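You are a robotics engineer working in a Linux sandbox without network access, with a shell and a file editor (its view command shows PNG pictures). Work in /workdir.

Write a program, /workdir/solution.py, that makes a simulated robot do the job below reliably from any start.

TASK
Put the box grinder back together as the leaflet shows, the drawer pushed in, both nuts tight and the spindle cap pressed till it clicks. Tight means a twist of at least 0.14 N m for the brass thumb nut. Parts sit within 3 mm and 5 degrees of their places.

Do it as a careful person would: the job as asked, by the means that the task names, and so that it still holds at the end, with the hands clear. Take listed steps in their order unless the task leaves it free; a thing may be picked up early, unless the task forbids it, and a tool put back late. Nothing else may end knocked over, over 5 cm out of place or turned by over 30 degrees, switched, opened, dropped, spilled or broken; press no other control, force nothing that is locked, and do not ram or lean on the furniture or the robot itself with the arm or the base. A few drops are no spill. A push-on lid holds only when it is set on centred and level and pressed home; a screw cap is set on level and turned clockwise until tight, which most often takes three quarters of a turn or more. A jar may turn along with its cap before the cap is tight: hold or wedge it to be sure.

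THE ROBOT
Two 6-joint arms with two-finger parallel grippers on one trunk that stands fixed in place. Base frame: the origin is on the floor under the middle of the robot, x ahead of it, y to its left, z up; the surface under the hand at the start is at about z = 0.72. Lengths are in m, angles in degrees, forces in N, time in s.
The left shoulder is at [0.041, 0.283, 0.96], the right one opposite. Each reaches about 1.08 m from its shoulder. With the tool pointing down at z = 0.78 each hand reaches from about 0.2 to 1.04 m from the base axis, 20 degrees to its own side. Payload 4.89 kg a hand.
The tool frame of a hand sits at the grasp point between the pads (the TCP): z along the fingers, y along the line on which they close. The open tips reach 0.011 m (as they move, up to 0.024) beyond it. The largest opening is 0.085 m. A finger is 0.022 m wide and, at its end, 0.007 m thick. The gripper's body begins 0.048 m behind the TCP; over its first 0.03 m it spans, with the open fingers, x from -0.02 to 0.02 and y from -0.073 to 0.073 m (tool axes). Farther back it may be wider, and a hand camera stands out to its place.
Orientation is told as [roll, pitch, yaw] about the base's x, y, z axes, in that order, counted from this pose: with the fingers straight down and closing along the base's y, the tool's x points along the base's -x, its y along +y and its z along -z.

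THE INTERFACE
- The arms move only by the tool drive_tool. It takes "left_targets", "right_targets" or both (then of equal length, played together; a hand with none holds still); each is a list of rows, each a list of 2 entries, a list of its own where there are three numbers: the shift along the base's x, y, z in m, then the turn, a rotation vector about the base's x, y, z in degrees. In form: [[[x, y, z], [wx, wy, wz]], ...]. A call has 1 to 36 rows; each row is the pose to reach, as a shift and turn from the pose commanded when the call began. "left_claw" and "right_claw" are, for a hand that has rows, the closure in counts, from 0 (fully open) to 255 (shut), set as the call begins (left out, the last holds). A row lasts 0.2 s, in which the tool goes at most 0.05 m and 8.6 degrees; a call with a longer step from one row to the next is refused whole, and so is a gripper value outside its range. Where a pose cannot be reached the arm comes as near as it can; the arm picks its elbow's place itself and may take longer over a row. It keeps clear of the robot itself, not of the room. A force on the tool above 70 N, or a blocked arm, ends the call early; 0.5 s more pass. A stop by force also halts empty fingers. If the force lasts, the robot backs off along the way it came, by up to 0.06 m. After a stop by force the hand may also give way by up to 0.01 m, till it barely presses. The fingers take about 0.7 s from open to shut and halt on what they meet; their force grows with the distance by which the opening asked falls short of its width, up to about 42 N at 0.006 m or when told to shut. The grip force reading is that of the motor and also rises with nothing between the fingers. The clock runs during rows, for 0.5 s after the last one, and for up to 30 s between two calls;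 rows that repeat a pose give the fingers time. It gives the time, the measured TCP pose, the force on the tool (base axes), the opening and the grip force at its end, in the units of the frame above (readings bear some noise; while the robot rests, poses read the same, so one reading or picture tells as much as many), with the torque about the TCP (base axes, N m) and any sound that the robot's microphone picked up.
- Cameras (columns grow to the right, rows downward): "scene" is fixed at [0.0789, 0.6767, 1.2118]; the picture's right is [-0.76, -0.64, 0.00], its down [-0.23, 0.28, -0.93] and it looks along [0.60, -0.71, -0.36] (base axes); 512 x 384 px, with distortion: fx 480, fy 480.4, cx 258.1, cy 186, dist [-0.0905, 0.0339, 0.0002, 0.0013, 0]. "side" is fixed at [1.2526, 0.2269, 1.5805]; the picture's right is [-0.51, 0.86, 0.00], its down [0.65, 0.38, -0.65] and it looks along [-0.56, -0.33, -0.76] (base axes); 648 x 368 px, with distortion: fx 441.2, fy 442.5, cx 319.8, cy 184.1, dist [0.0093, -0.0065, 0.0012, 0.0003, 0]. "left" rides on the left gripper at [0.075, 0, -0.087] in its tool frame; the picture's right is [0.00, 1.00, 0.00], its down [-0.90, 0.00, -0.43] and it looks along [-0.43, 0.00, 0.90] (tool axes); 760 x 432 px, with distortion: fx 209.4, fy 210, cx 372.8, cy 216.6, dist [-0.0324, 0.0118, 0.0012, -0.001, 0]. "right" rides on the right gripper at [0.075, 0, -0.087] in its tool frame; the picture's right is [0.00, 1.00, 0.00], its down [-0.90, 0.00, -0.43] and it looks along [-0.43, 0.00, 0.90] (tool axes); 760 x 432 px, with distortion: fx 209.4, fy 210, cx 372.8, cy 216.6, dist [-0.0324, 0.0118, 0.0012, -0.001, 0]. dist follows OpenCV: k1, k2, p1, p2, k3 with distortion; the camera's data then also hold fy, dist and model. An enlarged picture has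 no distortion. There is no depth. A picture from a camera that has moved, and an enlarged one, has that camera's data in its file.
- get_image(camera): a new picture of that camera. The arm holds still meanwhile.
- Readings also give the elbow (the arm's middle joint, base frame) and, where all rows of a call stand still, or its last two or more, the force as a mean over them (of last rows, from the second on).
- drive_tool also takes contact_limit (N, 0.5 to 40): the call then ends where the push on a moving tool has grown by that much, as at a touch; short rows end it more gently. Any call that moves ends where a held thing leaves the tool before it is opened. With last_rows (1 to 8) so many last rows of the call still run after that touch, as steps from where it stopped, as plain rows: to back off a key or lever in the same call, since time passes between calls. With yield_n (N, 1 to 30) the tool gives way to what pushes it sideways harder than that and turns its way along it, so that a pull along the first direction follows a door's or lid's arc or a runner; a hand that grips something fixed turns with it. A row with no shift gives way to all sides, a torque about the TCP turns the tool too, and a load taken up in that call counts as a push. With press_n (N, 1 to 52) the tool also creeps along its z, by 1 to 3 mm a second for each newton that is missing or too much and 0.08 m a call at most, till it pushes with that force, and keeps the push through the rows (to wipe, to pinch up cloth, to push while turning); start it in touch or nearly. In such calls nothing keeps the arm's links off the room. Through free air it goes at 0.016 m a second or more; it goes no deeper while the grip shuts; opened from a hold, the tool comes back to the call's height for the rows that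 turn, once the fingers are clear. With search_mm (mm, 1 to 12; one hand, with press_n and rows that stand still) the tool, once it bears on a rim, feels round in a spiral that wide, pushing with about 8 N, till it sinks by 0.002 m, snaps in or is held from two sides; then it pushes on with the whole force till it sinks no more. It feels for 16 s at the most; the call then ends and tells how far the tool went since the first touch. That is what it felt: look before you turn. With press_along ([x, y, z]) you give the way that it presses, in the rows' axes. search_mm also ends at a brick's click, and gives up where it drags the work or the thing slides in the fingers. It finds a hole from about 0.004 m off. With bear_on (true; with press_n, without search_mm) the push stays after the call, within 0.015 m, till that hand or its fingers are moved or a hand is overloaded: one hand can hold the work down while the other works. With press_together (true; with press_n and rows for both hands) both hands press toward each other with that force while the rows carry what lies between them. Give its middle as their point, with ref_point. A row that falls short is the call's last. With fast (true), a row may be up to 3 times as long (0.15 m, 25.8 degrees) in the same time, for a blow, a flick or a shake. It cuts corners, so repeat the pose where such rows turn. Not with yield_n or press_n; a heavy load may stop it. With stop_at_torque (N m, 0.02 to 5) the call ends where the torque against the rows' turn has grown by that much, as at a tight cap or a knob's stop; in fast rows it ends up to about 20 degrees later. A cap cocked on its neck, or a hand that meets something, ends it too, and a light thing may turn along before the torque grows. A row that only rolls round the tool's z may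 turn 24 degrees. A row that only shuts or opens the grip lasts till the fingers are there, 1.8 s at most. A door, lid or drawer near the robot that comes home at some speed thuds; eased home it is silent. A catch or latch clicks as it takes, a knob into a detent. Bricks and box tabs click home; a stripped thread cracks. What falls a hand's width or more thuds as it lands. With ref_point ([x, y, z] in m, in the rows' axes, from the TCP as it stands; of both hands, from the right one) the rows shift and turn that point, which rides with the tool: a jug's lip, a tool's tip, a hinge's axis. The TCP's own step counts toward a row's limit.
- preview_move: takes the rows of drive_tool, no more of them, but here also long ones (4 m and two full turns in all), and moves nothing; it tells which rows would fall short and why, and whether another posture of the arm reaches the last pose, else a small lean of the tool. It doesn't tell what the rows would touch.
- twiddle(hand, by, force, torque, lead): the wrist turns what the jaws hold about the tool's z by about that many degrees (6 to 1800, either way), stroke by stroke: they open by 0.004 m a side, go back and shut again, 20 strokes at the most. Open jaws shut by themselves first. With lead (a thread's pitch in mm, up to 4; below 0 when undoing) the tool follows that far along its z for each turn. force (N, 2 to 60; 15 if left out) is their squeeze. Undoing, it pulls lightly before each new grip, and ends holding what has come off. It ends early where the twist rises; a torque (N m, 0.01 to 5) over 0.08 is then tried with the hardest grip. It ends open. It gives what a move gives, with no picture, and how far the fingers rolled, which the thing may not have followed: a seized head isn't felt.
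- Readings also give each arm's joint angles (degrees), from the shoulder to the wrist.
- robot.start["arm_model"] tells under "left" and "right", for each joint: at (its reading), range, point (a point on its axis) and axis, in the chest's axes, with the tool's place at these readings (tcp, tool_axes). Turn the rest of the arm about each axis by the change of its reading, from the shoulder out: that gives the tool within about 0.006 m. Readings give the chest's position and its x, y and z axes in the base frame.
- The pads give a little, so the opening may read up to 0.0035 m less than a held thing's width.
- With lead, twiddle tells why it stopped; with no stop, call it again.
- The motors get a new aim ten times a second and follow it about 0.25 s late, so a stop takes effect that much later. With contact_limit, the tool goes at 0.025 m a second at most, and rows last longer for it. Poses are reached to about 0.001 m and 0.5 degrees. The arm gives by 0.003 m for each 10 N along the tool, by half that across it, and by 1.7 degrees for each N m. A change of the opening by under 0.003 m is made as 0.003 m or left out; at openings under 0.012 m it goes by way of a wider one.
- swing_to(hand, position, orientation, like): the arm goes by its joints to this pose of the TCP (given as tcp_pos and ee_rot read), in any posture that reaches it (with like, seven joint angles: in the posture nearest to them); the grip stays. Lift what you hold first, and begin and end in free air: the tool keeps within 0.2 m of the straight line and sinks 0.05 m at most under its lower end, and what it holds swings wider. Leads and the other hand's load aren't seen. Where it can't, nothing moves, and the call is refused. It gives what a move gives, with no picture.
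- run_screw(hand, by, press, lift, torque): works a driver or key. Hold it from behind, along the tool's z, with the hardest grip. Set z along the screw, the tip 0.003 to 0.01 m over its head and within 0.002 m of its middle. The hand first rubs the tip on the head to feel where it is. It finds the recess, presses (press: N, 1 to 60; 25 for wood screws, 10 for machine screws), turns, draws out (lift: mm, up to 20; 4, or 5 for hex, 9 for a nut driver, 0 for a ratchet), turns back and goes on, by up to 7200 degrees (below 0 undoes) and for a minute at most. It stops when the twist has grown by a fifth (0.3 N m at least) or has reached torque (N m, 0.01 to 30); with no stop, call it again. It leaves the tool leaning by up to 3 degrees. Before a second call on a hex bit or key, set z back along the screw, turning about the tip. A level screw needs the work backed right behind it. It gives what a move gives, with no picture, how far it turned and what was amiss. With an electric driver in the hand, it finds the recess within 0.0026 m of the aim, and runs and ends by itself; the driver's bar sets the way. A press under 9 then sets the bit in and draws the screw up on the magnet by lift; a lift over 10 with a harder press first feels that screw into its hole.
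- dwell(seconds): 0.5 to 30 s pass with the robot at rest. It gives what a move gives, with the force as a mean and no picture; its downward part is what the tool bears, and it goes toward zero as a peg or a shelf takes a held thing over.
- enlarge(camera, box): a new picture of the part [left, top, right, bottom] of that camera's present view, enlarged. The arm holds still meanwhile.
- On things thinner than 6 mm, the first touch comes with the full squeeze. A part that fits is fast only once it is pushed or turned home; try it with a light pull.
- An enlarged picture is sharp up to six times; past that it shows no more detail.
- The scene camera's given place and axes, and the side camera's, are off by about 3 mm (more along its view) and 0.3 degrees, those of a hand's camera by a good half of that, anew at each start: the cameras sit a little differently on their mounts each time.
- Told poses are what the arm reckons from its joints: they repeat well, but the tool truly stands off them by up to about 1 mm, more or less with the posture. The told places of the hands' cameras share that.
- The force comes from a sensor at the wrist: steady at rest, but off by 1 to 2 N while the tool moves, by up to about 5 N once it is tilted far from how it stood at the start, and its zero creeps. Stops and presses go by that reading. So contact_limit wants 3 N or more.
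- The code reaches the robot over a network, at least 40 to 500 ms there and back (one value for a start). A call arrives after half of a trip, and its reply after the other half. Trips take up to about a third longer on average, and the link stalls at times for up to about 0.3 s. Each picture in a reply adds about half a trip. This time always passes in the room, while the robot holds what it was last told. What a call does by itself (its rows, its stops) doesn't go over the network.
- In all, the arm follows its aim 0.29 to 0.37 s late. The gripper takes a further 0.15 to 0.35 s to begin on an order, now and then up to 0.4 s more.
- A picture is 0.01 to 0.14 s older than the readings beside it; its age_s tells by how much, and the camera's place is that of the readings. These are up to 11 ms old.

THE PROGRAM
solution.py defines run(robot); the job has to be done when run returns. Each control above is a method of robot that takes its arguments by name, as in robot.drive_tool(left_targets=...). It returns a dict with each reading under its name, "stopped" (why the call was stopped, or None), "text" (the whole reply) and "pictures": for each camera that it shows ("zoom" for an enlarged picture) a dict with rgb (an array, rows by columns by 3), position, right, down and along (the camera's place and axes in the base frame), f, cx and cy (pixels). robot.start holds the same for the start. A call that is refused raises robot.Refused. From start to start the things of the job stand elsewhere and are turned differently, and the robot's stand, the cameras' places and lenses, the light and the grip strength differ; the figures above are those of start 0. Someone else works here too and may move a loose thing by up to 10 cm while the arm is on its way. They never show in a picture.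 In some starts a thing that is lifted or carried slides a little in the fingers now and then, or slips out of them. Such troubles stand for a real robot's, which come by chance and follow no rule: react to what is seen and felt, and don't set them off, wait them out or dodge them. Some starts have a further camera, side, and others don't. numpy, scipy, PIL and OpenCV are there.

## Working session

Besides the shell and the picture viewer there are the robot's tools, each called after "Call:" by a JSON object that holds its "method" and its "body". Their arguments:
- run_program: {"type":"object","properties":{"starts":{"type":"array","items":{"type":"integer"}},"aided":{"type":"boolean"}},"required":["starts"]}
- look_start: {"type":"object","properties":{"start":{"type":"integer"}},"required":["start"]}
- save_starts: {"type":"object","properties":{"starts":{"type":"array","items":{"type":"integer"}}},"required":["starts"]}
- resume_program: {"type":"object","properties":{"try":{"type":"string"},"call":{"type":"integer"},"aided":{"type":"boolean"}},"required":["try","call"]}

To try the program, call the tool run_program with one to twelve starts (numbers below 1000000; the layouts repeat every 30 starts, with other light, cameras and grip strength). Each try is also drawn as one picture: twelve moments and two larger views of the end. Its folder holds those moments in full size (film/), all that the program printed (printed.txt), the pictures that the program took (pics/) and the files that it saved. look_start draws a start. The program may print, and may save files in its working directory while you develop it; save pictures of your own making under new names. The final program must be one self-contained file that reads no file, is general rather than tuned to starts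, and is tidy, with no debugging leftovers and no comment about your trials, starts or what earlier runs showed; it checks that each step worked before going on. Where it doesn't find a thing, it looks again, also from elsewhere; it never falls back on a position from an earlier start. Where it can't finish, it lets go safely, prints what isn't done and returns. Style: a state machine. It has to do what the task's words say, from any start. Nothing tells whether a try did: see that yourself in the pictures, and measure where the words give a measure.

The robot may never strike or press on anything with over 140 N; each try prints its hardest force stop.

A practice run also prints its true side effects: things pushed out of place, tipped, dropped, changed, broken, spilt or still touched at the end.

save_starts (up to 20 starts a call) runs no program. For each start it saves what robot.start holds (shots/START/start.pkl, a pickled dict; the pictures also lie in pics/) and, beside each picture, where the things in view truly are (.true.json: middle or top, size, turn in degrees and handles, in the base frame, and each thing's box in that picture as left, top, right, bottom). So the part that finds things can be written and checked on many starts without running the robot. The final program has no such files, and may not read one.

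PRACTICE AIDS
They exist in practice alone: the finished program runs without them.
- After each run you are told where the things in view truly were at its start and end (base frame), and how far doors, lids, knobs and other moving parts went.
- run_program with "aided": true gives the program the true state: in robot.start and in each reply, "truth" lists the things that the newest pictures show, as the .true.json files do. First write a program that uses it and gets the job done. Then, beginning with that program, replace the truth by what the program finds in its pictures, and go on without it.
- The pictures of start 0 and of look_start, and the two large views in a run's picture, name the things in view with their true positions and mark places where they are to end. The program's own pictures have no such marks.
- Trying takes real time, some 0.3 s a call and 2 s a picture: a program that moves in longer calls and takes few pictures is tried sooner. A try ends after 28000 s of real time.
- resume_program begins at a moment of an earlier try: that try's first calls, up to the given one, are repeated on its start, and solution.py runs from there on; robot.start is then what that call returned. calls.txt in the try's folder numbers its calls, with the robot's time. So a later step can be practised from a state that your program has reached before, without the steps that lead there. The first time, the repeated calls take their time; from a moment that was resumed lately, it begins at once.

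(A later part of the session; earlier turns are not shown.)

```bash
cd /workdir && cat src/e_world.py src/f_find.py
```

```text
# ---------------------------------------------------------------- what stands where

BOARD_SIZE, BOARD_HEIGHT = np.array([.30, .62]), .009
WORK_MARGIN = .30       # the leaflet and the cloth are looked for within this distance of the board
SIDE_ROOM = .26         # the arms keep this near the board's ends, unless they are high enough to clear furniture
FURNITURE_HEIGHT = .22  # over the table
LINK_RADIUS, HAND_RADIUS = .048, .09


class Thing:
    def __init__(self, name):
        self.name, self.kind = name, name.split()[-1]
        self.shape = SHAPES[self.kind]
        self.host = None        # the arm that holds it, or the box that it is part of
        self.placing = None     # its pose in the host's frame, or in the base frame
        self.fast = False       # it has been pushed, turned or pressed home
        self.done = False       # it has been seen to sit in its place

    @property
    def pose(self):
        if self.host is None:
            return self.placing
        return None if self.host.pose is None else self.host.pose @ self.placing

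    @pose.setter
    def pose(self, T):
        self.placing = T if self.host is None else inv(self.host.pose) @ T

    def attach(self, host):
        T, self.host = self.pose, host
        self.pose = T

    @property
    def middle(self):
        return apply(self.pose, self.shape.middle)


class World:
    def __init__(self):
        names = ('leaflet', 'box', 'hopper', 'drawer', 'ring', 'stand', 'first nut', 'second nut', 'cap', 'crank', 'spindle')
        self.things = {name: Thing(name) for name in names}
        self.table = .72
        self.board = None                   # the pose of the work board's top
        self.clutter = np.zeros((0, 3))     # points on the cloth beside the board

    def __getitem__(self, name):
        return self.things[name]

    def off_board(self, points):
        """How far points lie outside the board's edge; negative on the board."""
        if self.board is None:
            return np.full(np.shape(points)[:-1], np.inf)
        return (np.abs(apply(inv(self.board), points)[..., :2]) - BOARD_SIZE / 2).max(-1)

    def floor(self, points, margin=0.0):
        return self.table + BOARD_HEIGHT * (self.off_board(points) < margin)

    def level_by(self, point):
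        """Correct the heights of the board and the table by a point that is known to lie on them."""
        rise = np.clip(point[2] - self.floor(point, .06), -.003, .003)
        self.table, self.board = self.table + rise, shifted(self.board, rise * Z)

    def over_box(self, point):
        B = self['box'].pose
        return B is not None and point[2] > B[2, 3] + BOX_TOP * MM and np.abs(apply(inv(B), point)[:2]).max() < BOX_SIDE * MM

    @functools.lru_cache(None)
    def relief(self, ceiling, built):
        """A map, mm by mm, of the highest surfaces under a ceiling, of the box and these parts on it."""
        starts = np.mgrid[-70:71, -70:71, :1].reshape(3, -1).T * MM + ceiling * Z
        solids = [(SHAPES['box'], pose())] + [(t.shape, t.placing) for t in built]
        depths = np.hstack([shape.cast(apply(inv(T), starts), 0 * starts - T[2, :3]) for shape, T in solids])
        return np.maximum(ceiling - depths.min(1), 0).reshape(141, 141)

    def settle(self, shape, T, shifts=np.zeros((1, 3))):
        """The shifts, with the heights at which the shape then rests on the box, the board or the table."""
        if self.over_box(apply(T, shape.middle)):
            B, points = self['box'].pose, apply(T, shape.skin[::len(shape.skin) // 300 + 1]) + shifts[:, None]
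            ceiling = round(apply(T, shape.middle)[2] - B[2, 3] + shape.radius, 2)
            relief = self.relief(ceiling, tuple(t for t in self.things.values() if t.done))
            cell = np.clip(apply(inv(B), points) / MM + 70.5, 0, 140).astype(int)
            ground = B[2, 3] + relief[cell[..., 0], cell[..., 1]]
        else:
            points = apply(T, shape.hull)
            points = points[points[:, 2] < points[:, 2].min() + 1.2 * BOARD_HEIGHT] + shifts[:, None]
            ground = self.floor(points)
        return shifts + (ground - points[..., 2]).max(1)[:, None] * Z

    def resting(self, shape, T):
        return shifted(T, self.settle(shape, T)[0])

    def headroom(self, shape, T, margin=.002):
        """The gap between a shape and the table or board under it."""
        points = apply(T, shape.hull)
        return (points[:, 2] - self.floor(points, margin)).min()

    def solids(self, skip=()):
        """Shapes and poses of the things that stand about, without these and whatever is being carried."""
        carried = [t for t in self.things.values() if isinstance(t.host, Arm)]
        return [(t.shape, t.pose) for t in self.things.values()
                if t.pose is not None and t not in (*skip, *carried) and t.host not in carried]


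class Room:
    """The free room around the things as they stand now."""

    def __init__(self, world, skip=()):
        self.world = world
        solids = world.solids(skip)
        self.points = np.vstack([world.clutter] + [apply(T, shape.skin) for shape, T in solids])
        self.walls = [(shape, inv(T)) for shape, T in solids if shape.radius > .2]

    def gap_to(self, shape, T, most=.03):
        """The gap between a shape and the things."""
        q = apply(inv(T), self.points)
        q = q[((q > shape.hull.min(0) - most) & (q < shape.hull.max(0) + most)).all(1)]
        gaps = [wall.distance(apply(back @ T, shape.hull)).min() for wall, back in self.walls]
        return min(gaps + [shape.distance(q).min(initial=most)])

    def gap(self, arm, T, width, most=.03):
        """The gap between the things and the arm at a tool pose; negative if it is out of reach."""
        posture = arm.posture(T)
        if posture is None:
            return -1.0
        world, links = self.world, posture[1]
        gaps = [self.gap_to(gripper_shape(round(width / MM)), T, most), links[:, 2].min() - LINK_RADIUS - world.table - BOARD_HEIGHT]
        gaps.append(np.linalg.norm(arm.bones(T)[:, None] - arm.neighbour, axis=2).min() - 2 * HAND_RADIUS)
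        if world.board is not None:
            beyond = np.abs(apply(inv(world.board), links)[:, 1]) - BOARD_SIZE[1] / 2
            above = np.maximum(links[:, 2] - LINK_RADIUS - world.table - FURNITURE_HEIGHT, 0)
            gaps.append((SIDE_ROOM + above - beyond).min() - LINK_RADIUS)
        tall = self.points[self.points[:, 2] > links[:, 2].min() - LINK_RADIUS - most]
        for a, b in itertools.pairwise(links):
            s = np.clip((tall - a) @ (b - a) / ((b - a) @ (b - a)), 0, 1)
            gaps.append(np.linalg.norm(tall - a - s[:, None] * (b - a), axis=1).min(initial=1) - LINK_RADIUS)
        return min(gaps)

    def route(self, arm, goal, width):
        """A path to the goal that keeps clear of everything; None if there is none."""
        world, start = self.world, arm.aim

        def gap(T):
            gaps = [self.gap(arm, T, width), world.headroom(gripper_shape(round(width / MM)), T)]
            if arm.held:
                gaps += [self.gap_to(arm.held.shape, T @ arm.held.placing), world.headroom(arm.held.shape, T @ arm.held.placing)]
            return min(gaps)

        def raised(T, height, back):
            toward = unit((arm.base - T[:3, 3]) * [1, 1, 0])
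            for pull in np.arange(back, .3, .02):
                above = shifted(T, toward * pull + Z * max(0, height - T[2, 3]))
                if arm.reaches(shifted(above, -.005 * toward)):
                    break
            return above

        def needed(T, wanted, shaft):
            """Less of a gap will do near a tight end of the way, or in a shaft straight above it."""
            near = [(min(g, .0045), (T - E)[:2, 3]) if shaft else (g, (T - E)[:3, 3]) for E, g in ends]
            return min([wanted] + [g - .002 + .15 * np.linalg.norm(off) for g, off in near])

        if not arm.reaches(goal):
            return None
        ends = [(T, gap(T)) for T in (start, goal)]
        far = np.hypot(*(goal - start)[:2, 3]) > .1 and not arm.held
        heights = [h for h in (0, .06, .09, .12, .15, .18, .22, .26, .32) if h > .14 or not far]
        for room, back, height in itertools.product(((.018, False), (.008, False), (.008, True)), (0, .06, .15), heights):
            stations = [start, raised(start, world.table + height, back), raised(goal, world.table + height, back), goal]
            legs = [arm.line(a, b) for a, b in itertools.pairwise(stations) if not np.allclose(a, b, atol=1e-5)]
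            if not all(legs):
                continue
            path = [T for leg in legs for T in leg]
            probes = path + [mean_pose(pair) for pair in itertools.pairwise([start] + path)]
            if all(gap(T) > needed(T, *room) for T in probes):
                return [T for leg in legs for T in leg + leg[-1:]]
        return None


def travel(world, arm, goal, opening=None):
    """Take a hand to a pose through free air."""
    path = Room(world).route(arm, goal, max(arm.width, opening or 0))
    if path is None:
        raise Trouble(f'the {arm.name} arm finds no free way')
    stopped = arm.follow(path or [goal], opening=opening)
    if stopped:
        raise Trouble(f'the {arm.name} arm was stopped on its way: {stopped}')


# ---------------------------------------------------------------- finding things

CELL = .004
SEED_STUFF = dict(box=[WALNUT], hopper=[GREEN], drawer=[PINE, WALNUT], ring=[WHITE], spindle=[WHITE, STEEL],
                  stand=[PINE], nut=[BRASS], cap=[BLACK], crank=[PINE, STEEL])
EDGE_LEANS = dict(drawer=(9,), ring=(12, 24), nut=(12, 24), cap=(12, 24))       # of parts that lie half on the board, degrees


class Finder:
    """Finds things in pictures, by their colours and their edges."""

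    def __init__(self, world):
        self.world = world

    def evidence(self, view, uv, logs):
        """For each material, how much more these pixels look like it than like the bare table or board."""
        likeness = view.likeness(logs)
        on_board = self.world.off_board(view.on_plane(uv, self.world.table + BOARD_HEIGHT)) < -.003
        return likeness - np.where(on_board, likeness[..., GREY], likeness[..., PINE])[..., None]

    @staticmethod
    def cells(lo, hi, height):
        x, y = np.meshgrid(np.arange(lo[0], hi[0], CELL), np.arange(lo[1], hi[1], CELL), indexing='ij')
        return np.stack([x, y, 0 * x + height], -1)

    @staticmethod
    def mosaic(views, cells, measure, others=()):
        """A measure of the pictures, averaged over those that show each cell."""
        total = count = 0
        for view in views:
            uv = view.project(cells)
            seen = view.within(uv) * sample(view.uncovered(others), uv)
            total, count = total + seen * measure(view, uv), count + seen
        return (total / np.maximum(count, 1)).astype(np.float32)

    # ------------------------------------------------------------ the surroundings

    @staticmethod
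    def sheet(cells, found, size, open_behind):
        """The pose of the rectangle that best covers the cells where something was found."""
        n = int(np.hypot(*size) / 2 / CELL) + 10
        kernel_cells = np.mgrid[-n:n + 1, -n:n + 1, :1][..., 0].transpose(1, 2, 0) * CELL
        best = []
        for yaw in range(-45, 46, 2):
            q = (kernel_cells @ turn(yaw * Z))[..., :2]
            out = (np.abs(q) - np.array(size) / 2).max(-1)
            kernel = 1. * (out < 0) * (out > -.04) - 1. * (out > 0) * (out < .03) * (q[..., 0] < (size[0] / 2 if open_behind else 1))
            match = cv2.filter2D(found, -1, (kernel / np.abs(kernel).sum()).astype(np.float32), borderType=cv2.BORDER_CONSTANT)
            best.append((match.max(), yaw, cells.reshape(-1, 3)[match.argmax()]))
        match, yaw, place = max(best, key=first)
        return pose(place, turn(yaw * Z)) if match > .12 else None

    def surroundings(self, views):
        """Find the board, the leaflet and the cloth; tells whether the board was seen."""
        world, level = self.world, (10, 10, 3, .01, .01, 2)
        cells = self.cells((.3, -.8), (1.25, .8), world.table + BOARD_HEIGHT)
        grey = self.mosaic(views, cells, lambda view, uv: (view.likeness(sample(view.log, uv))[..., GREY] > .15) - .4)
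        board = self.sheet(cells, grey, BOARD_SIZE, False)
        if board is None:
            return False
        world.board = fit(SHAPES['board'], board, views, level, 10, wobble=1)
        world.table = world.board[2, 3] - BOARD_HEIGHT
        cells[..., 2] = world.table
        pale = self.mosaic(views, cells, lambda view, uv: view.looks_pale(sample(view.log, uv)) - .4)
        pale[np.abs(world.off_board(cells) - WORK_MARGIN / 2) > WORK_MARGIN / 2] = -.4
        paper = cv2.morphologyEx(pale, cv2.MORPH_CLOSE, np.ones((25, 25)))      # with its dark drawings filled in
        strip = self.sheet(cells, paper, (.05, .42), True)
        if strip is not None:
            leaflet = world['leaflet']
            guesses = [strip @ pose((-.025, y, 0), turn(30 * Y)) for y in (-.02, -.01, 0, .01, .02)]
            fits = [fit(leaflet.shape, T, views, (10, 10, .1, .01, .01, 2), 10, wobble=1) for T in guesses]
            leaflet.pose = max(fits, key=lambda T: agreement(leaflet.shape, T, views))
        cloth = []
        for height in np.arange(.01, .115, .02):
            layer = cells[::3, ::3] + height * Z
            blue = self.mosaic(views, layer, lambda view, uv: view.likeness(sample(view.log, uv))[..., BLUE] > .1)
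            cloth.append(layer[cv2.morphologyEx(blue, cv2.MORPH_OPEN, np.ones((3, 3))) > .7])
        cloth = np.vstack(cloth)
        world.clutter = cloth[(world.off_board(cloth) > 0) & (world.off_board(cloth) < WORK_MARGIN)]
        return True

    # ------------------------------------------------------------ the parts

    def seeds(self, thing, views, around, spread, most):
        """Places where something of the thing's size and colours shows, either on the box or beside it."""
        world, shape, perched = self.world, thing.shape, self.world.over_box(around)
        level = around[2] if perched else world.table + BOARD_HEIGHT / 2
        height = level + dict(spindle=.012, box=.05).get(thing.kind, shape.middle[2])
        cells = self.cells(around[:2] - spread, around[:2] + spread, height)

        def measure(view, uv):
            blur = max(.5, CELL / 3 / view.pixel(around))
            logs = cv2.GaussianBlur(view.log, (0, 0), blur)
            colour = self.evidence(view, uv, sample(logs, uv))[..., SEED_STUFF[thing.kind]].max(-1)
            edges = np.clip(np.linalg.norm(view.log - cv2.GaussianBlur(view.log, (0, 0), 1.5 * blur), axis=2) / .08 - .3, 0, 1)
            edges = sample(cv2.GaussianBlur(edges, (0, 0), blur), uv)
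            edges *= np.abs(world.off_board(view.on_plane(uv, world.table + BOARD_HEIGHT)) + .001) > .008
            return np.maximum(colour, 0) + edges * (.8 if thing.kind in ('drawer', 'crank') else .2)

        found = self.mosaic(views, cells, measure, [] if perched else world.solids([thing])) * (world.off_board(cells) < .22)
        size = dict(spindle=.008, crank=.018).get(thing.kind, .42 * shape.radius) / CELL
        found = cv2.GaussianBlur(found, (0, 0), size) - .7 * cv2.GaussianBlur(found, (0, 0), 2.5 * size)
        peaks = np.argwhere((found == cv2.dilate(found, np.ones((int(4 * size) | 1,) * 2))) & (found > max(.02, .3 * found.max())))
        places = [cells[i, j] for i, j in sorted(peaks, key=lambda ij: -found[tuple(ij)])]
        return [place for place in places if world.over_box(place) == perched][:most]

    def matcher(self, thing, views, spot, spread, pixel):
        """A function that tells which of many shifts of a pose matches the pictures best, at a coarse scale."""
        shape, others, tables = thing.shape, self.world.solids([thing]), []
        for view in views:
            half = int((spread + 1.3 * shape.radius) / pixel * 1.3)
            zoom = pixel / view.pixel(spot)
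            uv = view.project(spot) + np.mgrid[-half:half + 1, -half:half + 1].T * zoom
            logs = sample(cv2.GaussianBlur(view.log, (0, 0), .4 * zoom), uv)
            inside = view.within(uv, 2 * zoom)[..., None]
            tables.append((view, uv[0, 0], zoom, (edge_maps(logs) - .3) * inside, self.evidence(view, uv, logs) * inside))

        def best(T, shifts):
            score = 0
            for view, corner, zoom, edges, evidence in tables:
                points, _, normals = view.edge_points(shape, T, others, 220)
                face, stuff = shape.face(apply(inv(T), view.eye))
                for table, at, layer, weight in ((edges, points, edge_bins(normals), 1 / 80),
                                                 (evidence, apply(T, face), stuff, .5 / shape.bulk)):
                    uv = np.clip((view.project(at + shifts[:, None]) - corner) / zoom + .5, 0, len(table) - 1).astype(int)
                    score = score + weight * table[uv[..., 1], uv[..., 0], layer].sum(1)
            return score.max(), shifted(T, shifts[score.argmax()])
        return best

    def leans(self, thing, up, spot):
        """How a thing near a spot may be tilted: by the collar if it lies on the box, else by the board's edge."""
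        world = self.world
        if world.over_box(spot):
            outward, angles = spot - world['box'].pose[:3, 3], (12, 24)
        else:
            outward = [world.off_board(spot + MM * e) - world.off_board(spot) for e in (X, Y, Z)]
            on_edge = abs(world.off_board(spot)) < .6 * thing.shape.radius + .005 and abs(up[2]) == 1
            angles = EDGE_LEANS.get(thing.kind, ()) if on_edge else ()
        return [turn(a * unit(np.cross(Z, outward))) for a in (0, *angles)]

    def guesses(self, thing, views, spot, spread):
        """The resting poses near a spot that roughly match the pictures best, two for each way of lying."""
        world, shape = self.world, thing.shape
        pixel = np.clip(shape.radius / 24, .7 * MM, 2.2 * MM)
        n = int(spread / 2 / pixel) + 1
        shifts = np.mgrid[-n:n + 1, -n:n + 1, :1].reshape(3, -1).T * 2 * pixel
        shifts = shifts[np.linalg.norm(shifts, axis=1) <= 2 * n * pixel]
        best = self.matcher(thing, views, spot, spread, pixel)
        kept = []
        for up, period in RESTS[thing.kind]:
            found = []
            yaws = np.linspace(0, period, 1 + int(np.radians(period) * shape.radius / 4.5 / pixel), endpoint=False)
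            for lean, yaw in itertools.product(self.leans(thing, up, spot), yaws):
                R = lean @ turn(yaw * Z) @ turn_between(unit(up), Z)
                T = world.resting(shape, pose(spot - R @ shape.middle, R))
                found.append(best(T, world.settle(shape, T, shifts)))
            found.sort(key=first, reverse=True)
            apart = [entry for entry in found if turn_size(entry[1], found[0][1]) > (20 if period else 10)]
            kept += found[:1] + apart[:1]
        return [T for score, T in kept if score > .4 * max(kept, key=first)[0]]

    def merit(self, thing, T, views):
        """How well a pose matches the pictures by its edges and its colours: about 1 if it is right."""
        shape, others, scores = thing.shape, self.world.solids([thing]), []
        for view in views:
            edges = edge_support(shape, T, view, others)
            face, stuff = shape.face(apply(inv(T), view.eye), 32)
            seen = view.sees(apply(T, face), others)
            if len(edges) and seen.any():
                uv = view.project(apply(T, face[seen]))[None]
                colours = self.evidence(view, uv, sample(view.log, uv))[0, np.arange(seen.sum()), stuff[seen]]
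                scores.append((edges - .3).sum() / (.4 * min(500, len(shape.lines) + 40)) + colours.sum() / shape.bulk / 8)
        return float(np.mean(scores)) if scores else -1.0

    def search(self, thing, views, spot, spread):
        """The merit of the best pose for a thing near a spot, and that pose."""
        shape, others = thing.shape, self.world.solids([thing])
        probes = spot + .7 * shape.radius * np.array([X, Y, -X, -Y, 0 * Z])
        shown = [(view.sees(probes, others).mean() ** 2 / view.pixel(spot) * unit(view.eye - spot)[2], view) for view in views]
        views = [view for worth, view in sorted(shown, key=first, reverse=True)[:3] if worth > 0]
        found = [(-1.0, pose(spot - shape.middle))]
        for T in self.guesses(thing, views, spot, spread) if views else ():
            T = fit(shape, T, views, (4, 4, 3, 6, 6, 8), max(3, shape.radius / MM / 9), others, wobble=.5)
            adrift = max(self.world.headroom(shape, T, .003), -self.world.headroom(shape, T, -.003))
            adrift = min(adrift, abs(self.world.settle(shape, T)[0, 2]))
            found.append((self.merit(thing, T, views) - .05 * np.clip(adrift / MM - 1.5, 0, 3), T))
        return max(found, key=first)

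    def candidates(self, thing, views, around, spread, most=4):
        """Likely poses of a thing within some distance of a place, with their merits, the best first."""
        near = (.85 if thing.kind == 'crank' else .6) * thing.shape.radius + .004
        found = [self.search(thing, views, seed, near) for seed in self.seeds(thing, views, around, spread, most)]
        return sorted(found, key=first, reverse=True)

    def slid(self, thing, view, pads):
        """The pose of a held thing that may have sagged or swung between the pads.
        pads: a frame between them, with y along their closing line and z toward the ground."""
        best = self.matcher(thing, [view], thing.middle, .016, np.clip(thing.shape.radius / 40, .4 * MM, 1.2 * MM))
        shifts = np.mgrid[-2:3, :1, -6:17].reshape(3, -1).T * MM @ pads[:3, :3].T
        return max((best(turned(thing.pose, turn(a * pads[:3, 1]), pads[:3, 3]), shifts) for a in range(-42, 43, 3)), key=first)[1]
```

```bash
cd /workdir && cat src/h_plan.py; cat v/sq.py; cat exp/dev.py exp/t_job.py exp/t_drop.py
```

```text
# ---------------------------------------------------------------- planning grips and places

Grip = collections.namedtuple('Grip', 'point width spins depth cost')
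Hold = collections.namedtuple('Hold', 'tool width cost')
Seat = collections.namedtuple('Seat', 'places yaws way entry lead short lean')

# Where a part may be pinched: a point and the width there, the turns of the closing line about the part's z,
# and how far the finger tips reach past the point (mm, degrees).
GRIPS = dict(box=[Grip((0, 0, 73.5), 55.7, [a + b for a in (0, 180) for b in range(-45, 46, 15)], 4.5, 0)],
             drawer=[Grip((0, -18, 32), 70, (90, 270), 7, 0)],
             ring=[Grip((0, 0, 16), 40, range(15, 180, 30), 4, 0), Grip((0, 0, 10), 40, (90,), 4, 2),
                   Grip((0, 0, 6), 40, (15, 165), 4, 3)],
             spindle=[Grip((0, 0, 40), 13, (0,), 6, 0), Grip((0, 0, 45), 13, (0,), 5, .5)],
             hopper=[Grip((0, 0, 38), 17, (0,), 5.5, 0)],
             nut=[Grip((0, 0, 9), 21.8, (0,), 5, 0), Grip((0, 0, 6), 21.8, (0,), 3, 2)],
             crank=[Grip((0, 0, 7.5), 17.8, (0, 180), 5, 0), Grip((72, 0, 18), 22, range(0, 360, 15), 6, 2),
                    Grip((72, 0, 10), 22, (0, 180), 5, 3)],
             cap=[Grip((0, 0, 6), 18, (0,), 3.5, 0)])
LOOKS_ALIKE = dict(box=360, drawer=360, ring=180, spindle=15, hopper=180, nut=15, crank=360, cap=15)    # after this turn

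# For a part that can't be laid on its side once it lies upside down: its directions that point up
# when it leans far enough to topple there.
TOPPLES = dict(crank=[(.17, y, -.72) for y in (-.67, .67)])

# Where a part belongs in the box's frame, at which turns, and the way in; how far out it first touches, how far out
# it is clear of everything, and how far out it may be let go (mm); how much the tool may lean from its axis (degrees).
SEATS = dict(drawer=Seat([(0, -21.5, BOX_FLOOR)], (0,), Y, 85, 116, 3, 25),
             ring=Seat([(0, 0, BOX_TOP)], (0, 180), -Z, 10, 36, 1.3, 20),
             spindle=Seat([(0, 0, 58)], range(0, 360, 15), -Z, 20, 45, 1.5, 62),
             hopper=Seat([(0, 0, 77.3)], (45, 225), -Z, 36, 82, 1.3, 20),
             nut=Seat([(STUD, STUD, 81.5), (-STUD, -STUD, 81.5)], range(0, 360, 15), -Z, 12, 50, 7.5, 4),
             crank=Seat([(0, 0, 121.5)], range(0, 360, 90), -Z, 25, 42, 1.3, 20),
             cap=Seat([(0, 0, 137)], range(0, 360, 15), -Z, 9, 31, 3.5, 20))
MOST_TILT = 62          # of the tool, from pointing down
MOST_SWEEP = 160        # of the wrist in one stroke
APPROACH, LIFT = .045, .03


class Goal:
    """A place for a part, in the frame of its host if it has one, and the way out from there."""

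    def __init__(self, host, placing, out, cost=0.0):
        self.host, self.placing, self.out, self.cost = host, placing, out, cost

    def pose(self, share=0.0):
        T = shifted(self.placing, share * self.out)
        return self.host.pose @ T if self.host else T


def opening_for(width):
    return min(OPEN, width + .012)


@functools.lru_cache(None)
def holds_of(kind):
    """The poses of the tool in a part's frame at which it can pinch the part, the handiest first."""
    holds = []
    for grip in GRIPS[kind]:
        leans = (0, 10, -10, 20, -20) if kind in ('box', 'drawer', 'hopper') else np.arange(-180, 180, 7.5 if kind == 'spindle' else 15)
        for spin, lean, side, share in itertools.product(grip.spins, leans, (0, 4, -4), (1, .6, .2)):
            R = turn(spin * Z) @ turn(lean * Y) @ DOWN
            tcp = np.array(grip.point) * MM + R @ [side * MM, 0, grip.depth * share * MM - tip_reach(grip.width * MM)]
            cost = grip.cost + abs(lean) / 40 + abs(side) / 4 + 2 * (1 - share)
            holds.append(Hold(pose(tcp, R), grip.width * MM, cost + (kind == 'ring') * abs(wrap(spin, 180)) / 60))
    return sorted(holds, key=lambda hold: hold.cost)


@functools.lru_cache(None)
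def fits_between_pads(kind, i):
    hold = holds_of(kind)[i]
    points = apply(inv(hold.tool), SHAPES[kind].skin)
    return all(gripper_shape(round(width / MM)).distance(points).min() > .7 * MM
               for width in (hold.width + .003, opening_for(hold.width)))


def can_seat(kind, tool):
    """Whether a part can be put in with the tool at this pose in its frame."""
    on_axis = dict(nut=1.5, crank=20).get(kind, np.inf) * MM
    return angle(tool[:3, 2], -Z) < SEATS[kind].lean and np.hypot(*tool[:2, 3]) < on_axis


def sits(thing):
    """Whether a part on the box is in its place."""
    seat, T = SEATS[thing.kind], thing.placing
    yaw = min(abs(wrap(heading(T[:3, 0]) - yaw)) for yaw in seat.yaws) if len(seat.yaws) <= 2 else 0
    return np.linalg.norm(T[:3, 3] / MM - seat.places, axis=1).min() < 2.3 and max(yaw, angle(T[:3, 2], Z)) < 4


class Planner:
    def __init__(self, world, arms):
        self.world, self.arms = world, arms
        self.hemmed_in = []     # parts that can't be gripped, perhaps for the box

    def room_for(self, *things):
        return Room(self.world, [t for t in self.world.things.values() if t in things or t.host in things])

    def loose_parts(self):
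        return [t for t in self.world.things.values() if t.kind in SEATS and t.host is None and t.pose is not None]

    # ------------------------------------------------------------ places

    def seats(self, thing):
        """The poses in which a part may be let go on the box."""
        seat, box = SEATS[thing.kind], self.world['box']
        if thing.kind == 'drawer':
            return [Goal(box, pose(MM * (seat.places[0] - out * seat.way)), MM * ((out - seat.lead) * seat.way + 2 * Z), (out - 36) / 3)
                    for out in range(36, 47, 2)]
        if thing.kind in ('crank', 'cap'):
            under, top = (self.world['spindle'].placing, .08) if thing.kind == 'crank' else (self.world['crank'].placing, .014)
            place = [*apply(under, top * Z)[:2], seat.places[0][2] * MM]
            return [Goal(box, pose(place, turn(yaw * Z)), seat.lead * MM * Z, abs(yaw) / 90 * (thing.kind == 'crank'))
                    for yaw in wrap(heading(under[:3, 0]) + np.array(seat.yaws))]
        taken = [t.placing[:3, 3] for t in self.world.things.values() if t.kind == thing.kind and t.host is box and t is not thing]
        places = [p for p in np.array(seat.places) * MM if all(np.linalg.norm(p - q) > .03 for q in taken)]
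        return [Goal(box, pose(p, turn(yaw * Z)), -seat.way * seat.lead * MM) for p in places for yaw in seat.yaws]

    def plan_of_others(self, thing):
        """Where the other things stand, seen from above."""
        points = self.room_for(thing).points
        return np.unique(np.round(points[points[:, 2] < self.world.table + .2, :2] / .006), axis=0) * .006

    def level_spots(self, radius, rim):
        """Places on the board, or on the table within some distance of its near edge, with this much level room."""
        x, y = np.mgrid[-.15 - rim:.15:.015, -.3:.301:.015].reshape(2, -1)
        spots = apply(self.world.board, np.stack([x, y, 0 * x], 1))
        spots = spots[np.abs(self.world.off_board(spots)) > radius]
        spots[:, 2] = self.world.floor(spots)
        return spots

    def free_spot(self, thing):
        """A roomy place to set a part down, which both arms reach easily."""
        spots = self.level_spots(thing.shape.radius + .012, thing.shape.radius + .07)
        room = cKDTree(self.plan_of_others(thing)).query(spots[:, :2])[0]
        stretch = np.max([np.linalg.norm((spots - arm.base)[:, :2], axis=1) for arm in self.arms], axis=0)
        return spots[np.argmax(np.minimum(room, .16) - np.maximum(stretch - .76, 0) - .1 * stretch)]

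    def rests(self, thing, attitudes):
        """Poses in which to set a part down for a new grip, for some attitudes with their costs."""
        spot, shape, goals = self.free_spot(thing), thing.shape, []
        for R, cost in attitudes:
            T = self.world.resting(shape, pose(spot - R @ shape.middle, R))
            goals += [Goal(None, shifted(T, drop * MM * Z), LIFT * Z, cost + drop / 2) for drop in (0, 1.5, 3, 4.5)]
        return goals

    def workable(self, B, others, spare=0.0):
        """Whether the drawer has a free way into the box at this pose, and the arms reach the places of all parts."""
        todo = self.loose_parts()
        if any(np.linalg.norm(thing.middle - B[:3, 3]) < .27 + spare for thing in self.hemmed_in):
            return False
        if self.world['drawer'] in todo:
            x, y = ((others - B[:2, 3]) @ B[:2, :2]).T
            if ((np.abs(x) < .062 + spare) & (y < 0) & (y > -.205 - spare)).any():
                return False
        for thing in todo:
            seat = SEATS[thing.kind]
            arm = min(self.arms, key=lambda arm: np.linalg.norm(thing.middle - arm.base))
            for place in seat.places:
                point = apply(B, MM * (place - seat.lead * seat.way + GRIPS[thing.kind][0].point)) + .025 * Z
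                if np.hypot(*(point - arm.base)[:2]) > arm.range_at(round(point[2], 2)) - .01 - spare:
                    return False
        return True

    def box_should_move(self):
        """Whether the box stands badly for the rest of the work, can still be taken by its collar, and has a better place."""
        box = self.world['box']
        if self.world['spindle'].host is box or any(self.world.over_box(thing.middle) for thing in self.loose_parts()):
            return False
        self.hemmed_in = [thing for thing in self.loose_parts() if not self.can_pick(thing)]
        return not self.workable(box.pose, self.room_for(box, self.world['drawer']).points[:, :2]) and bool(self.box_places())

    def box_places(self, most=6):
        """Poses of the box that suit the rest of the work, the least change first."""
        world, box = self.world, self.world['box']
        others = self.plan_of_others(box)
        in_the_way = self.room_for(box, world['drawer']).points[::3, :2]
        spots = np.vstack([box.pose[:3, 3], self.level_spots(.066, .1)])
        spots = spots[cKDTree(others).query(spots[:, :2])[0] > .085]
        yaws = np.arange(-180, 180, 15)
        costs = np.linalg.norm(spots - box.pose[:3, 3], axis=1) / .04 + np.maximum(np.abs(spots[:, 1]) - .15, 0) / .01
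        costs = (costs + 6 * (world.off_board(spots) > 0))[:, None] + np.abs(yaws) / 90
        corners = np.array(list(itertools.product((-1, 1), (-1, 1), (0,)))) * BOX_SIDE * MM
        goals = []
        for i, j in zip(*np.unravel_index(np.argsort(costs, axis=None), costs.shape)):
            B = pose(spots[i], turn((heading(box.pose[:3, 0]) + yaws[j]) * Z))
            beside = np.linalg.norm(np.maximum(np.abs((others - B[:2, 3]) @ B[:2, :2]) - BOX_SIDE * MM, 0), axis=1).min()
            if np.ptp(world.floor(apply(B, corners))) == 0 and beside > .022 and self.workable(B, in_the_way, .012):
                goals.append(Goal(None, B, .01 * Z, costs[i, j] + max(0, .05 - beside) / .01))
                if len(goals) >= 20 * most:
                    break
        return sorted(goals, key=lambda goal: goal.cost)[:most]

    def choices(self, thing):
        """Lists of goals for a thing, the best first: its own places; then, for a new grip, a roomy spot where it stands upright,
        or lies with its top toward the robot, or leans so far that it topples the right way, or lies as it is."""
        if thing.kind == 'box':
            yield self.box_places()
            return
        yield self.seats(thing)
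        if thing.kind != 'spindle':
            yield self.rests(thing, [(turn(yaw * Z), 0) for yaw in range(0, 360, 15)])
        sides = [turn_between(unit(up), Z) for up, _ in RESTS[thing.kind] if abs(up[2]) < .5]
        flips = (0, 180) if LOOKS_ALIKE[thing.kind] <= 180 else (0,)
        yield self.rests(thing, [(turn((180 + yaw - heading(R[:, 2])) * Z) @ R @ turn(flip * Z), abs(yaw) / 30)
                                 for R in sides for flip in flips for yaw in range(-90, 91, 15)])
        leaning = [turn_between(unit(up), Z) for up in TOPPLES.get(thing.kind, ()) if thing.pose[2, 2] < -.5]
        for attitudes in (leaning, [thing.pose[:3, :3]]):
            yield self.rests(thing, [(turn(yaw * Z) @ R, 0) for R in attitudes for yaw in range(0, 360, 30)])

    # ------------------------------------------------------------ grips

    def strain(self, arm, T, width):
        """How awkward a tool pose is for the arm; inf if it is out of reach or too low."""
        tilt = angle(T[:3, 2], -Z)
        if tilt > MOST_TILT:
            return np.inf
        hull = np.vstack([gripper_shape(round(w / MM)).hull for w in (width, opening_for(width))])
        points = apply(T, hull)
        if (points[:, 2] - self.world.floor(points, .002) < MM + .05 * (tip_reach(width) - hull[:, 2])).any():
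            return np.inf
        return (tilt / 35) ** 2 + arm.wrist_turn(T) / 150

    def easiest(self, room, arm, width, options):
        """Of some options (item, cost, tool poses, wanted clearance), the cheapest free one and its cost."""
        strained = [(cost + self.strain(arm, poses[0], width), item, poses, wanted) for item, cost, poses, wanted in options]
        best = np.inf, None
        for cost, item, poses, wanted in sorted(strained, key=first):
            if cost >= best[0]:
                break
            gap = np.inf if max(map(arm.wrist_turn, poses)) < np.inf else 0
            for T in poses:
                gap = min(gap, room.gap(arm, T, opening_for(width), .012) if gap > MM else 0)
            if gap > MM:
                best = min(best, (cost + max(0, wanted - gap) / .003, item), key=first)
        return best

    def best_goal(self, room, arm, thing, tool, width, goals):
        """The goal to which a part is most easily brought with the tool at this pose in its frame, and the cost."""
        retreat = tool @ pose(-APPROACH * Z)
        options = [(goal, goal.cost, [goal.pose(s) @ tool for s in (0, 1, .5)] + [goal.pose() @ retreat], 0 if goal.host else .01)
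                   for goal in goals if not goal.host or can_seat(thing.kind, tool)]
        return self.easiest(room, arm, width, options)

    def best_pick(self, room, arm, thing, hold):
        """The look-alike pose of a part at which a hold is most easily taken, and the cost."""
        T = thing.pose
        if LOOKS_ALIKE[thing.kind] < 90:
            T = T @ pose(R=turn(heading(T[2, :3]) * Z))
        options = []
        for spin in range(0, 360, LOOKS_ALIKE[thing.kind]):
            alike = T @ pose(R=turn(spin * Z))
            tool = alike @ hold.tool
            ways = (0 * Z, -APPROACH * tool[:3, 2], -APPROACH / 2 * tool[:3, 2], LIFT * Z)
            options.append((alike, 0, [shifted(tool, way) for way in ways], .01))
        return self.easiest(room, arm, hold.width, options)

    def can_pick(self, thing):
        room = self.room_for(thing)
        return any(self.best_pick(room, arm, thing, hold)[1] is not None and fits_between_pads(thing.kind, i)
                   for i, hold in enumerate(holds_of(thing.kind)) for arm in self.arms)

    def plan_pick(self, thing, shunned=()):
        """The arm, the hold and the thing's look-alike pose for a pick that brings the work furthest."""
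        room, picks = self.room_for(thing), {}
        for goals in filter(None, self.choices(thing)):
            best, least = (np.inf, None), min(goal.cost for goal in goals)
            for (i, hold), arm in itertools.product(enumerate(holds_of(thing.kind)), self.arms):
                cost = hold.cost + 2 * np.linalg.norm(thing.middle - arm.base) + 3 * shunned.count((arm, i))
                if cost + least >= best[0] - .3:
                    continue
                if (arm, i) not in picks:
                    picks[arm, i] = self.best_pick(room, arm, thing, hold)
                cost += picks[arm, i][0]
                if cost + least < best[0] and fits_between_pads(thing.kind, i):
                    cost += self.best_goal(room, arm, thing, hold.tool, hold.width, goals)[0]
                    best = min(best, (cost, (arm, i, picks[arm, i][1])), key=first)
            if best[1]:
                return best[1]
        raise Trouble(f'there is no way to take hold of the {thing.name}')

    def plan_place(self, arm, may_seat):
        """Where to bring the held thing, as it now sits between the pads."""
        thing = arm.held
        room = self.room_for(thing)
        for goals in self.choices(thing):
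            goal = self.best_goal(room, arm, thing, inv(thing.placing), arm.width, [g for g in goals if may_seat or not g.host])[1]
            if goal:
                return goal
        raise Trouble(f'there is no place for the {thing.name}')

    def plan_reach(self, near_arm, thing, paths, width, away):
        """The arm, and which of some tool paths in the box's frame, with which to work on a part there."""
        room, B = self.room_for(thing), self.world['box'].pose
        for arm in sorted(self.arms, key=lambda arm: arm is not near_arm):
            options = [(path, turn_size(B @ path[0], arm.pose) / 90, [B @ shifted(T, k * away) for k in (0, 1) for T in path], 0)
                       for path in paths]
            path = self.easiest(room, arm, max(0, width - .012), options)[1]
            if path:
                return arm, path
        raise Trouble(f'there is no way to get at the {thing.name}')

    def plan_sweep(self, arm, thing, tool, width):
        """From which angle to which the tool can roll round a part, starting from this pose."""
        room = self.room_for(thing)

        def free(a):
            T = tool @ pose(R=turn(a * Z))
            return arm.wrist_turn(T) < np.inf and room.gap(arm, T, width) > MM

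        back, on = (10 * len(list(itertools.takewhile(free, range(step, 20 * step, step)))) for step in (-10, 10))
        if back + on < 40:
            raise Trouble(f'there is no room to turn the {thing.name}')
        start = -min(back, max(MOST_SWEEP / 2, MOST_SWEEP - on))
        return start, min(on, start + MOST_SWEEP)
exec(open('/workdir/exp/raw.py').read())
import copy
for s in (131,135,136,137,138):
    L,V=load(f'034_start{s}'); F=L['fits']
    for k,(tag,kind,T,ids,others) in enumerate(F):
        if kind!='square': continue
        Bs=[F[k-2][2],F[k-1][2]]; B=Bs[1]; sh=SHAPES['square']; oth=[(SHAPES[n],P) for n,P in others]; out=[]
        for mode,wob in ((0,.1),(0,.4),(1,.1),(1,.3)):
            vs=[copy.copy(V[i]) for i in ids]
            if mode:
                for v,Bi in zip(vs,Bs): v.camera=B@inv(Bi)@v.camera
            T0=B@pose(.058*Z)
            G=[T0@pose(1.3*MM*w,turn(y*Z)) for y in range(0,90,15) for w in (0*X,X,Y,-X,-Y)]
            a,P=max(((agreement(sh,P,vs,oth),P) for P in (fit(sh,g,vs,(1,1,.5,.3,.3,6),1.5,oth,wobble=wob) for g in G)),key=first)
            P=inv(B)@P; out.append(f'{a:.2f} {apply(P,.08*Z)*1e3} y{heading(P[:3,0])%90:.1f}')
        print(s,' | '.join(out))


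# ---- development tracing (never part of the final program)
from types import SimpleNamespace as _NS
import resource,pickle,time as _t,traceback
np.set_printoptions(precision=2,suppress=True,linewidth=200)
_LOG=open('log.txt','w'); _VIEWS=[]; _FITS=[]; _CLK=[0.]; _CALLS=[0]; _T0=_t.time()
def LOG(*a): print(f'[{_CLK[0]:.0f}s c{_CALLS[0]} v{len(_VIEWS)}]',*a,file=_LOG,flush=True)
def PS(T): return 'None' if T is None else f'({T[0,3]*1e3:.1f} {T[1,3]*1e3:.1f} {T[2,3]*1e3:.1f} y{heading(T[:3,0]):.1f} t{angle(T[:3,2],Z):.1f})'
def DS(A,B): return f'd{(B-A)[:3,3]*1e3} r{turn_of(B[:3,:3]@A[:3,:3].T)}'
def after(cls,name,pre=None):
    def deco(f):
        old=getattr(cls,name)
        def new(self,*a,**k):
            p=pre(self,*a,**k) if pre else None
            r=old(self,*a,**k); f(self,r,p,*a,**k); return r
        new.__name__=name; setattr(cls,name,new)
    return deco
class Spy:
    def __init__(s,r): s._r=r; s.start=r.start; s.Refused=r.Refused
    def __getattr__(s,n):
        def f(**k):
            r=getattr(s._r,n)(**k); _CALLS[0]+=1; _CLK[0]=r.get('time_s',_CLK[0])
            if n not in('enlarge','drive_tool') or r['stopped'] or 'sound' in r['text'].lower() or 'press_n' in k:
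                LOG('   ',n,{a:b for a,b in k.items() if 'targets' not in a and 'along' not in a},'|',' / '.join(l.split('; the commanded')[0] for l in r['text'].splitlines() if not l.startswith(('left_','right_','chest','time_s')) and 'joints allow' not in l).replace('the force on the tool changed by as much as was asked','touch'))
            tr=r.get('truth') or []
            if isinstance(tr,dict): tr=tr.get('things',[])
            for t in tr:
                c=np.array(t.get('centre',t.get('top',(0,0,0)))); L=_TRUE.setdefault(t['name'],[])
                if not any(np.linalg.norm(c-p)<.0035 for p in L[-3 if 'nut' in t['name'] else -1:]):
                    held=[a.held.kind for a in _ARMS if a.held]
                    if L and _CLK[0]>1 and any(k in t['name'] for k in SEATS) | ('grinder' in t['name']) and not any(h in t['name'] for h in held) and 'box' not in held: LOG('      TRUE',t['name'],(c*1e3).round(),t.get('yaw'),t.get('tilt'))
                    L.append(c)
            return r
        return f
_TRUE={}; _ARMS=[]
@after(Arm,'picture')
def _(arm,v,p,*a,**k): v.id=len(_VIEWS); _VIEWS.append((_NS(id=v.id,f=v.f,centre=v.centre,camera=v.camera,arm=arm),arm.name,arm.pose.copy(),arm.width))
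_KIND={id(s):k for k,s in SHAPES.items()}
def MARK(tag,thing,T,views,world): _FITS.append((tag,thing.kind,T.copy(),[v.id for v in views],[(_KIND[id(s)],P.copy()) for s,P in world.solids([thing])]))
@after(Finder,'search')
def _(F,r,p,thing,views,spot,spread):
    if len(views)<4: LOG('  search',thing.name,f'{r[0]:.2f}',PS(r[1])); MARK(f'search {r[0]:.2f}',thing,r[1],views,F.world)
@after(Finder,'candidates')
def _(F,r,p,thing,*a,**k): LOG('  cand',thing.name,[round(m,2) for m,T in r],PS(r[0][1]) if r else '')
@after(Finder,'surroundings')
def _(F,r,p,views): LOG('  board',PS(F.world.board),'leaflet',PS(F.world['leaflet'].pose),len(F.world.clutter))
_agree=agreement; _AG=[]
def agreement(*a,**k): r=_agree(*a,**k); _AG.append(round(r,2)); return r
@after(Lookout,'refit',lambda L,thing,*a,**k:thing.pose.copy())
def _(L,r,p,thing,guesses,views,doubt,reach,shape=None,*a,**k):
    m=max(_AG[-len(guesses):]); LOG('  refit',thing.name,r,m,DS(p,thing.pose) if thing.host is None else PS(thing.placing)); MARK(f'refit {m}',thing,thing.pose,views,L.world)
    if shape: _FITS[-1]=(_FITS[-1][0],'square',*_FITS[-1][2:])
@after(Lookout,'check_grip',lambda L,arm,**k:arm.held.placing.copy())
def _(L,r,p,arm,**k): LOG('  grip',arm.held.name,_AG[-45:-43]+[_AG[-1]] if arm.held.kind in TURNABLE else _AG[-2:],DS(p,arm.held.placing),f'w{arm.width*1e3:.1f}'); MARK(f'grip {_AG[-2:]}',arm.held,arm.held.pose,[_VIEWS[-1][0]],L.world)
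_es=edge_support
def edge_support(shape,*a,**k):
    r=_es(shape,*a,**k)
    if shape is SHAPES['doorway']: LOG('  doorway',len(r),r.mean().round(2) if len(r) else '')
    return r
def DUMP(world):
    pickle.dump(dict(views=[dict(f=v.f,cx=v.centre[0],cy=v.centre[1],camera=v.camera,tint=v.arm.tint,hand=h,tool=T,width=w) for v,h,T,w in _VIEWS],fits=_FITS,
        board=world.board,table=world.table,clutter=world.clutter,poses={n:t.pose for n,t in world.things.items()}),open('log.pkl','wb'))
_SNAP={}
def snapshot(job,state):
    W=job.world; nm=lambda o: None if o is None else o.name
    return pickle.dumps(dict(state=state,things={n:(t.placing,nm(t.host),t.fast,t.done) for n,t in W.things.items()},world=(W.table,W.board,W.clutter),
        arms=[(a.aim,a.pose,a.told_mounts,a.mount,a.tint,nm(a.held),a.heard_click) for a in job.arms],surveys=job.lookout.surveys,
        job=(nm(job.arm),nm(job.thing),job.goal and (nm(job.goal.host),job.goal.placing,job.goal.out),job.clear,job.failed and job.failed.name,{nm(k):v for k,v in job.efforts.items()},job.mishaps,job.aligned)))
def restore(job,S):
    W=job.world; by={**W.things,**{a.name:a for a in job.arms},None:None}
    for n,(p,h,f,d) in S['things'].items(): t=W[n]; t.placing,t.host,t.fast,t.done=p,by[h],f,d
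    W.table,W.board,W.clutter=S['world']; job.lookout.surveys=S['surveys']
    for a,v in zip(job.arms,S['arms']): a.aim,a.pose,a.told_mounts,a.mount,a.tint,h,a.heard_click=v; a.held=by[h]
    arm,thing,goal,job.clear,failed,eff,job.mishaps,job.aligned=S['job']
    job.arm,job.thing,job.goal,job.failed=by[arm],by[thing],goal and Goal(by[goal[0]],*goal[1:]),failed and State[failed]
    job.efforts.update({by[k]:v for k,v in eff.items()})
for _s in State:
    if _s is not State.END:
        def _w(name):
            old=getattr(Job,name)
            def new(self):
                LOG('##',name,self.thing.name if self.thing else ''); _SNAP[_CALLS[0]]=snapshot(self,name)
                try: return old(self)
                except Exception as e: LOG('!! ',type(e).__name__,e); raise
            setattr(Job,name,new)
        _w(_s.name.lower())
@after(Planner,'plan_pick')
def _(P,r,p,thing,*a): h=holds_of(thing.kind)[r[1]]; LOG('  pick',r[0].name,r[1],f'c{h.cost:.1f} lean {angle(h.tool[:3,2],-Z):.0f} tilt {angle((r[2]@h.tool)[:3,2],-Z):.0f}',PS(r[2]))
@after(Planner,'plan_place')
def _(P,g,p,arm,*a,**k): LOG('  place','seat' if g.host else 'rest',PS(g.placing),f'c{g.cost:.1f}')
@after(Job,'shortfall')
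def _(J,r,p): LOG('short',J.thing.name,DS(J.goal.pose(),J.thing.pose),J.arm.force)
_sits=sits
def sits(thing): r=_sits(thing); LOG('placed',thing.name,r,PS(thing.placing)); return r
@after(Arm,'roll')
def _(arm,r,p,T,end,opening,**k):
    if k: LOG('stroke',end,r,arm.force,arm.width)
def END(robot):
    T={}
    for cam in ('scene','left','right'):
        tr=robot.get_image(camera=cam).get('truth') or []
        for t in (tr.get('things',[]) if isinstance(tr,dict) else tr):
            if 'centre' in t: T[t['name'],tuple(t['centre'])]=t
    B=[t for t in T.values() if t['name']=='grinder box']
    if not B: return LOG('END no box')
    B=B[0]; R=turn(B['yaw']*Z)
    for t in sorted(T.values(),key=lambda t:t['name']):
        if any(k in t['name'] for k in SEATS) and t is not B: LOG('END',t['name'].split()[-1],((np.array(t['centre'])-B['centre'])@R*1e3).round(0),'yaw',round(wrap(t['yaw']-B['yaw'])),'tilt',t.get('tilt'))
RESUME=None
def run(robot):
    robot=Spy(robot); now=robot.start
    if RESUME:
        D=pickle.load(open(f'/workdir/runs/{RESUME[0]}/snap.pkl','rb')); robot.start=D['start']; _CALLS[0]=RESUME[1]
    job=Job(robot); _SNAP['start']={k:v if k!='pictures' else {n:v[n] for n in('left','right')} for k,v in robot.start.items()}
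    if RESUME:
        S=pickle.loads(D[RESUME[1]])
        for a in job.arms: a.read(now)
        restore(job,S); real=Job.survey
        def once(self): Job.survey=real; return State[S['state'].upper()]
        Job.survey=once
    _ARMS.extend(job.arms)
    try:
        job.run()
        if robot.start.get('truth') or now.get('truth'): END(robot)
    except Exception: LOG(traceback.format_exc()); raise
    finally: DUMP(job.world); pickle.dump(_SNAP,open('snap.pkl','wb')); LOG('real',round(_t.time()-_T0),'MB',resource.getrusage(0).ru_maxrss>>10)
# dev only: let chosen parts fall over the box once, to practise finding them there
_rng=np.random.default_rng(); _left=None
_sb=Lookout.sight_box
def _drop(self,arm,R):
    global _left
    r=_sb(self,arm,R)
    if _left is None: _left=list(_rng.choice(DROPS,2,replace=False))
    t=arm.held
    if r and t.name in _left:
        _left.remove(t.name); box=self.world['box']; a=_rng.uniform(0,360); d=_rng.uniform(.03,.055)
        p=apply(box.pose,d*turn(a*Z)@X+.09*Z); room=Room(self.world)
        for h in np.arange(0,.2,.005):
            T=shifted(arm.aim,p+h*Z-t.middle)
            if min(room.gap(arm,T,OPEN),room.gap_to(t.shape,T@t.placing))>.02: break
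        travel(self.world,arm,T); LOG('DROP',t.name,PS(inv(box.pose)@t.pose)); print('DROP',t.name)
        t.attach(None); arm.held=None; arm.set_opening(OPEN); raise Trouble('dropped')
    return r
Lookout.sight_box=_drop
DROPS=['ring','spindle','first nut','second nut','crank','cap']
```

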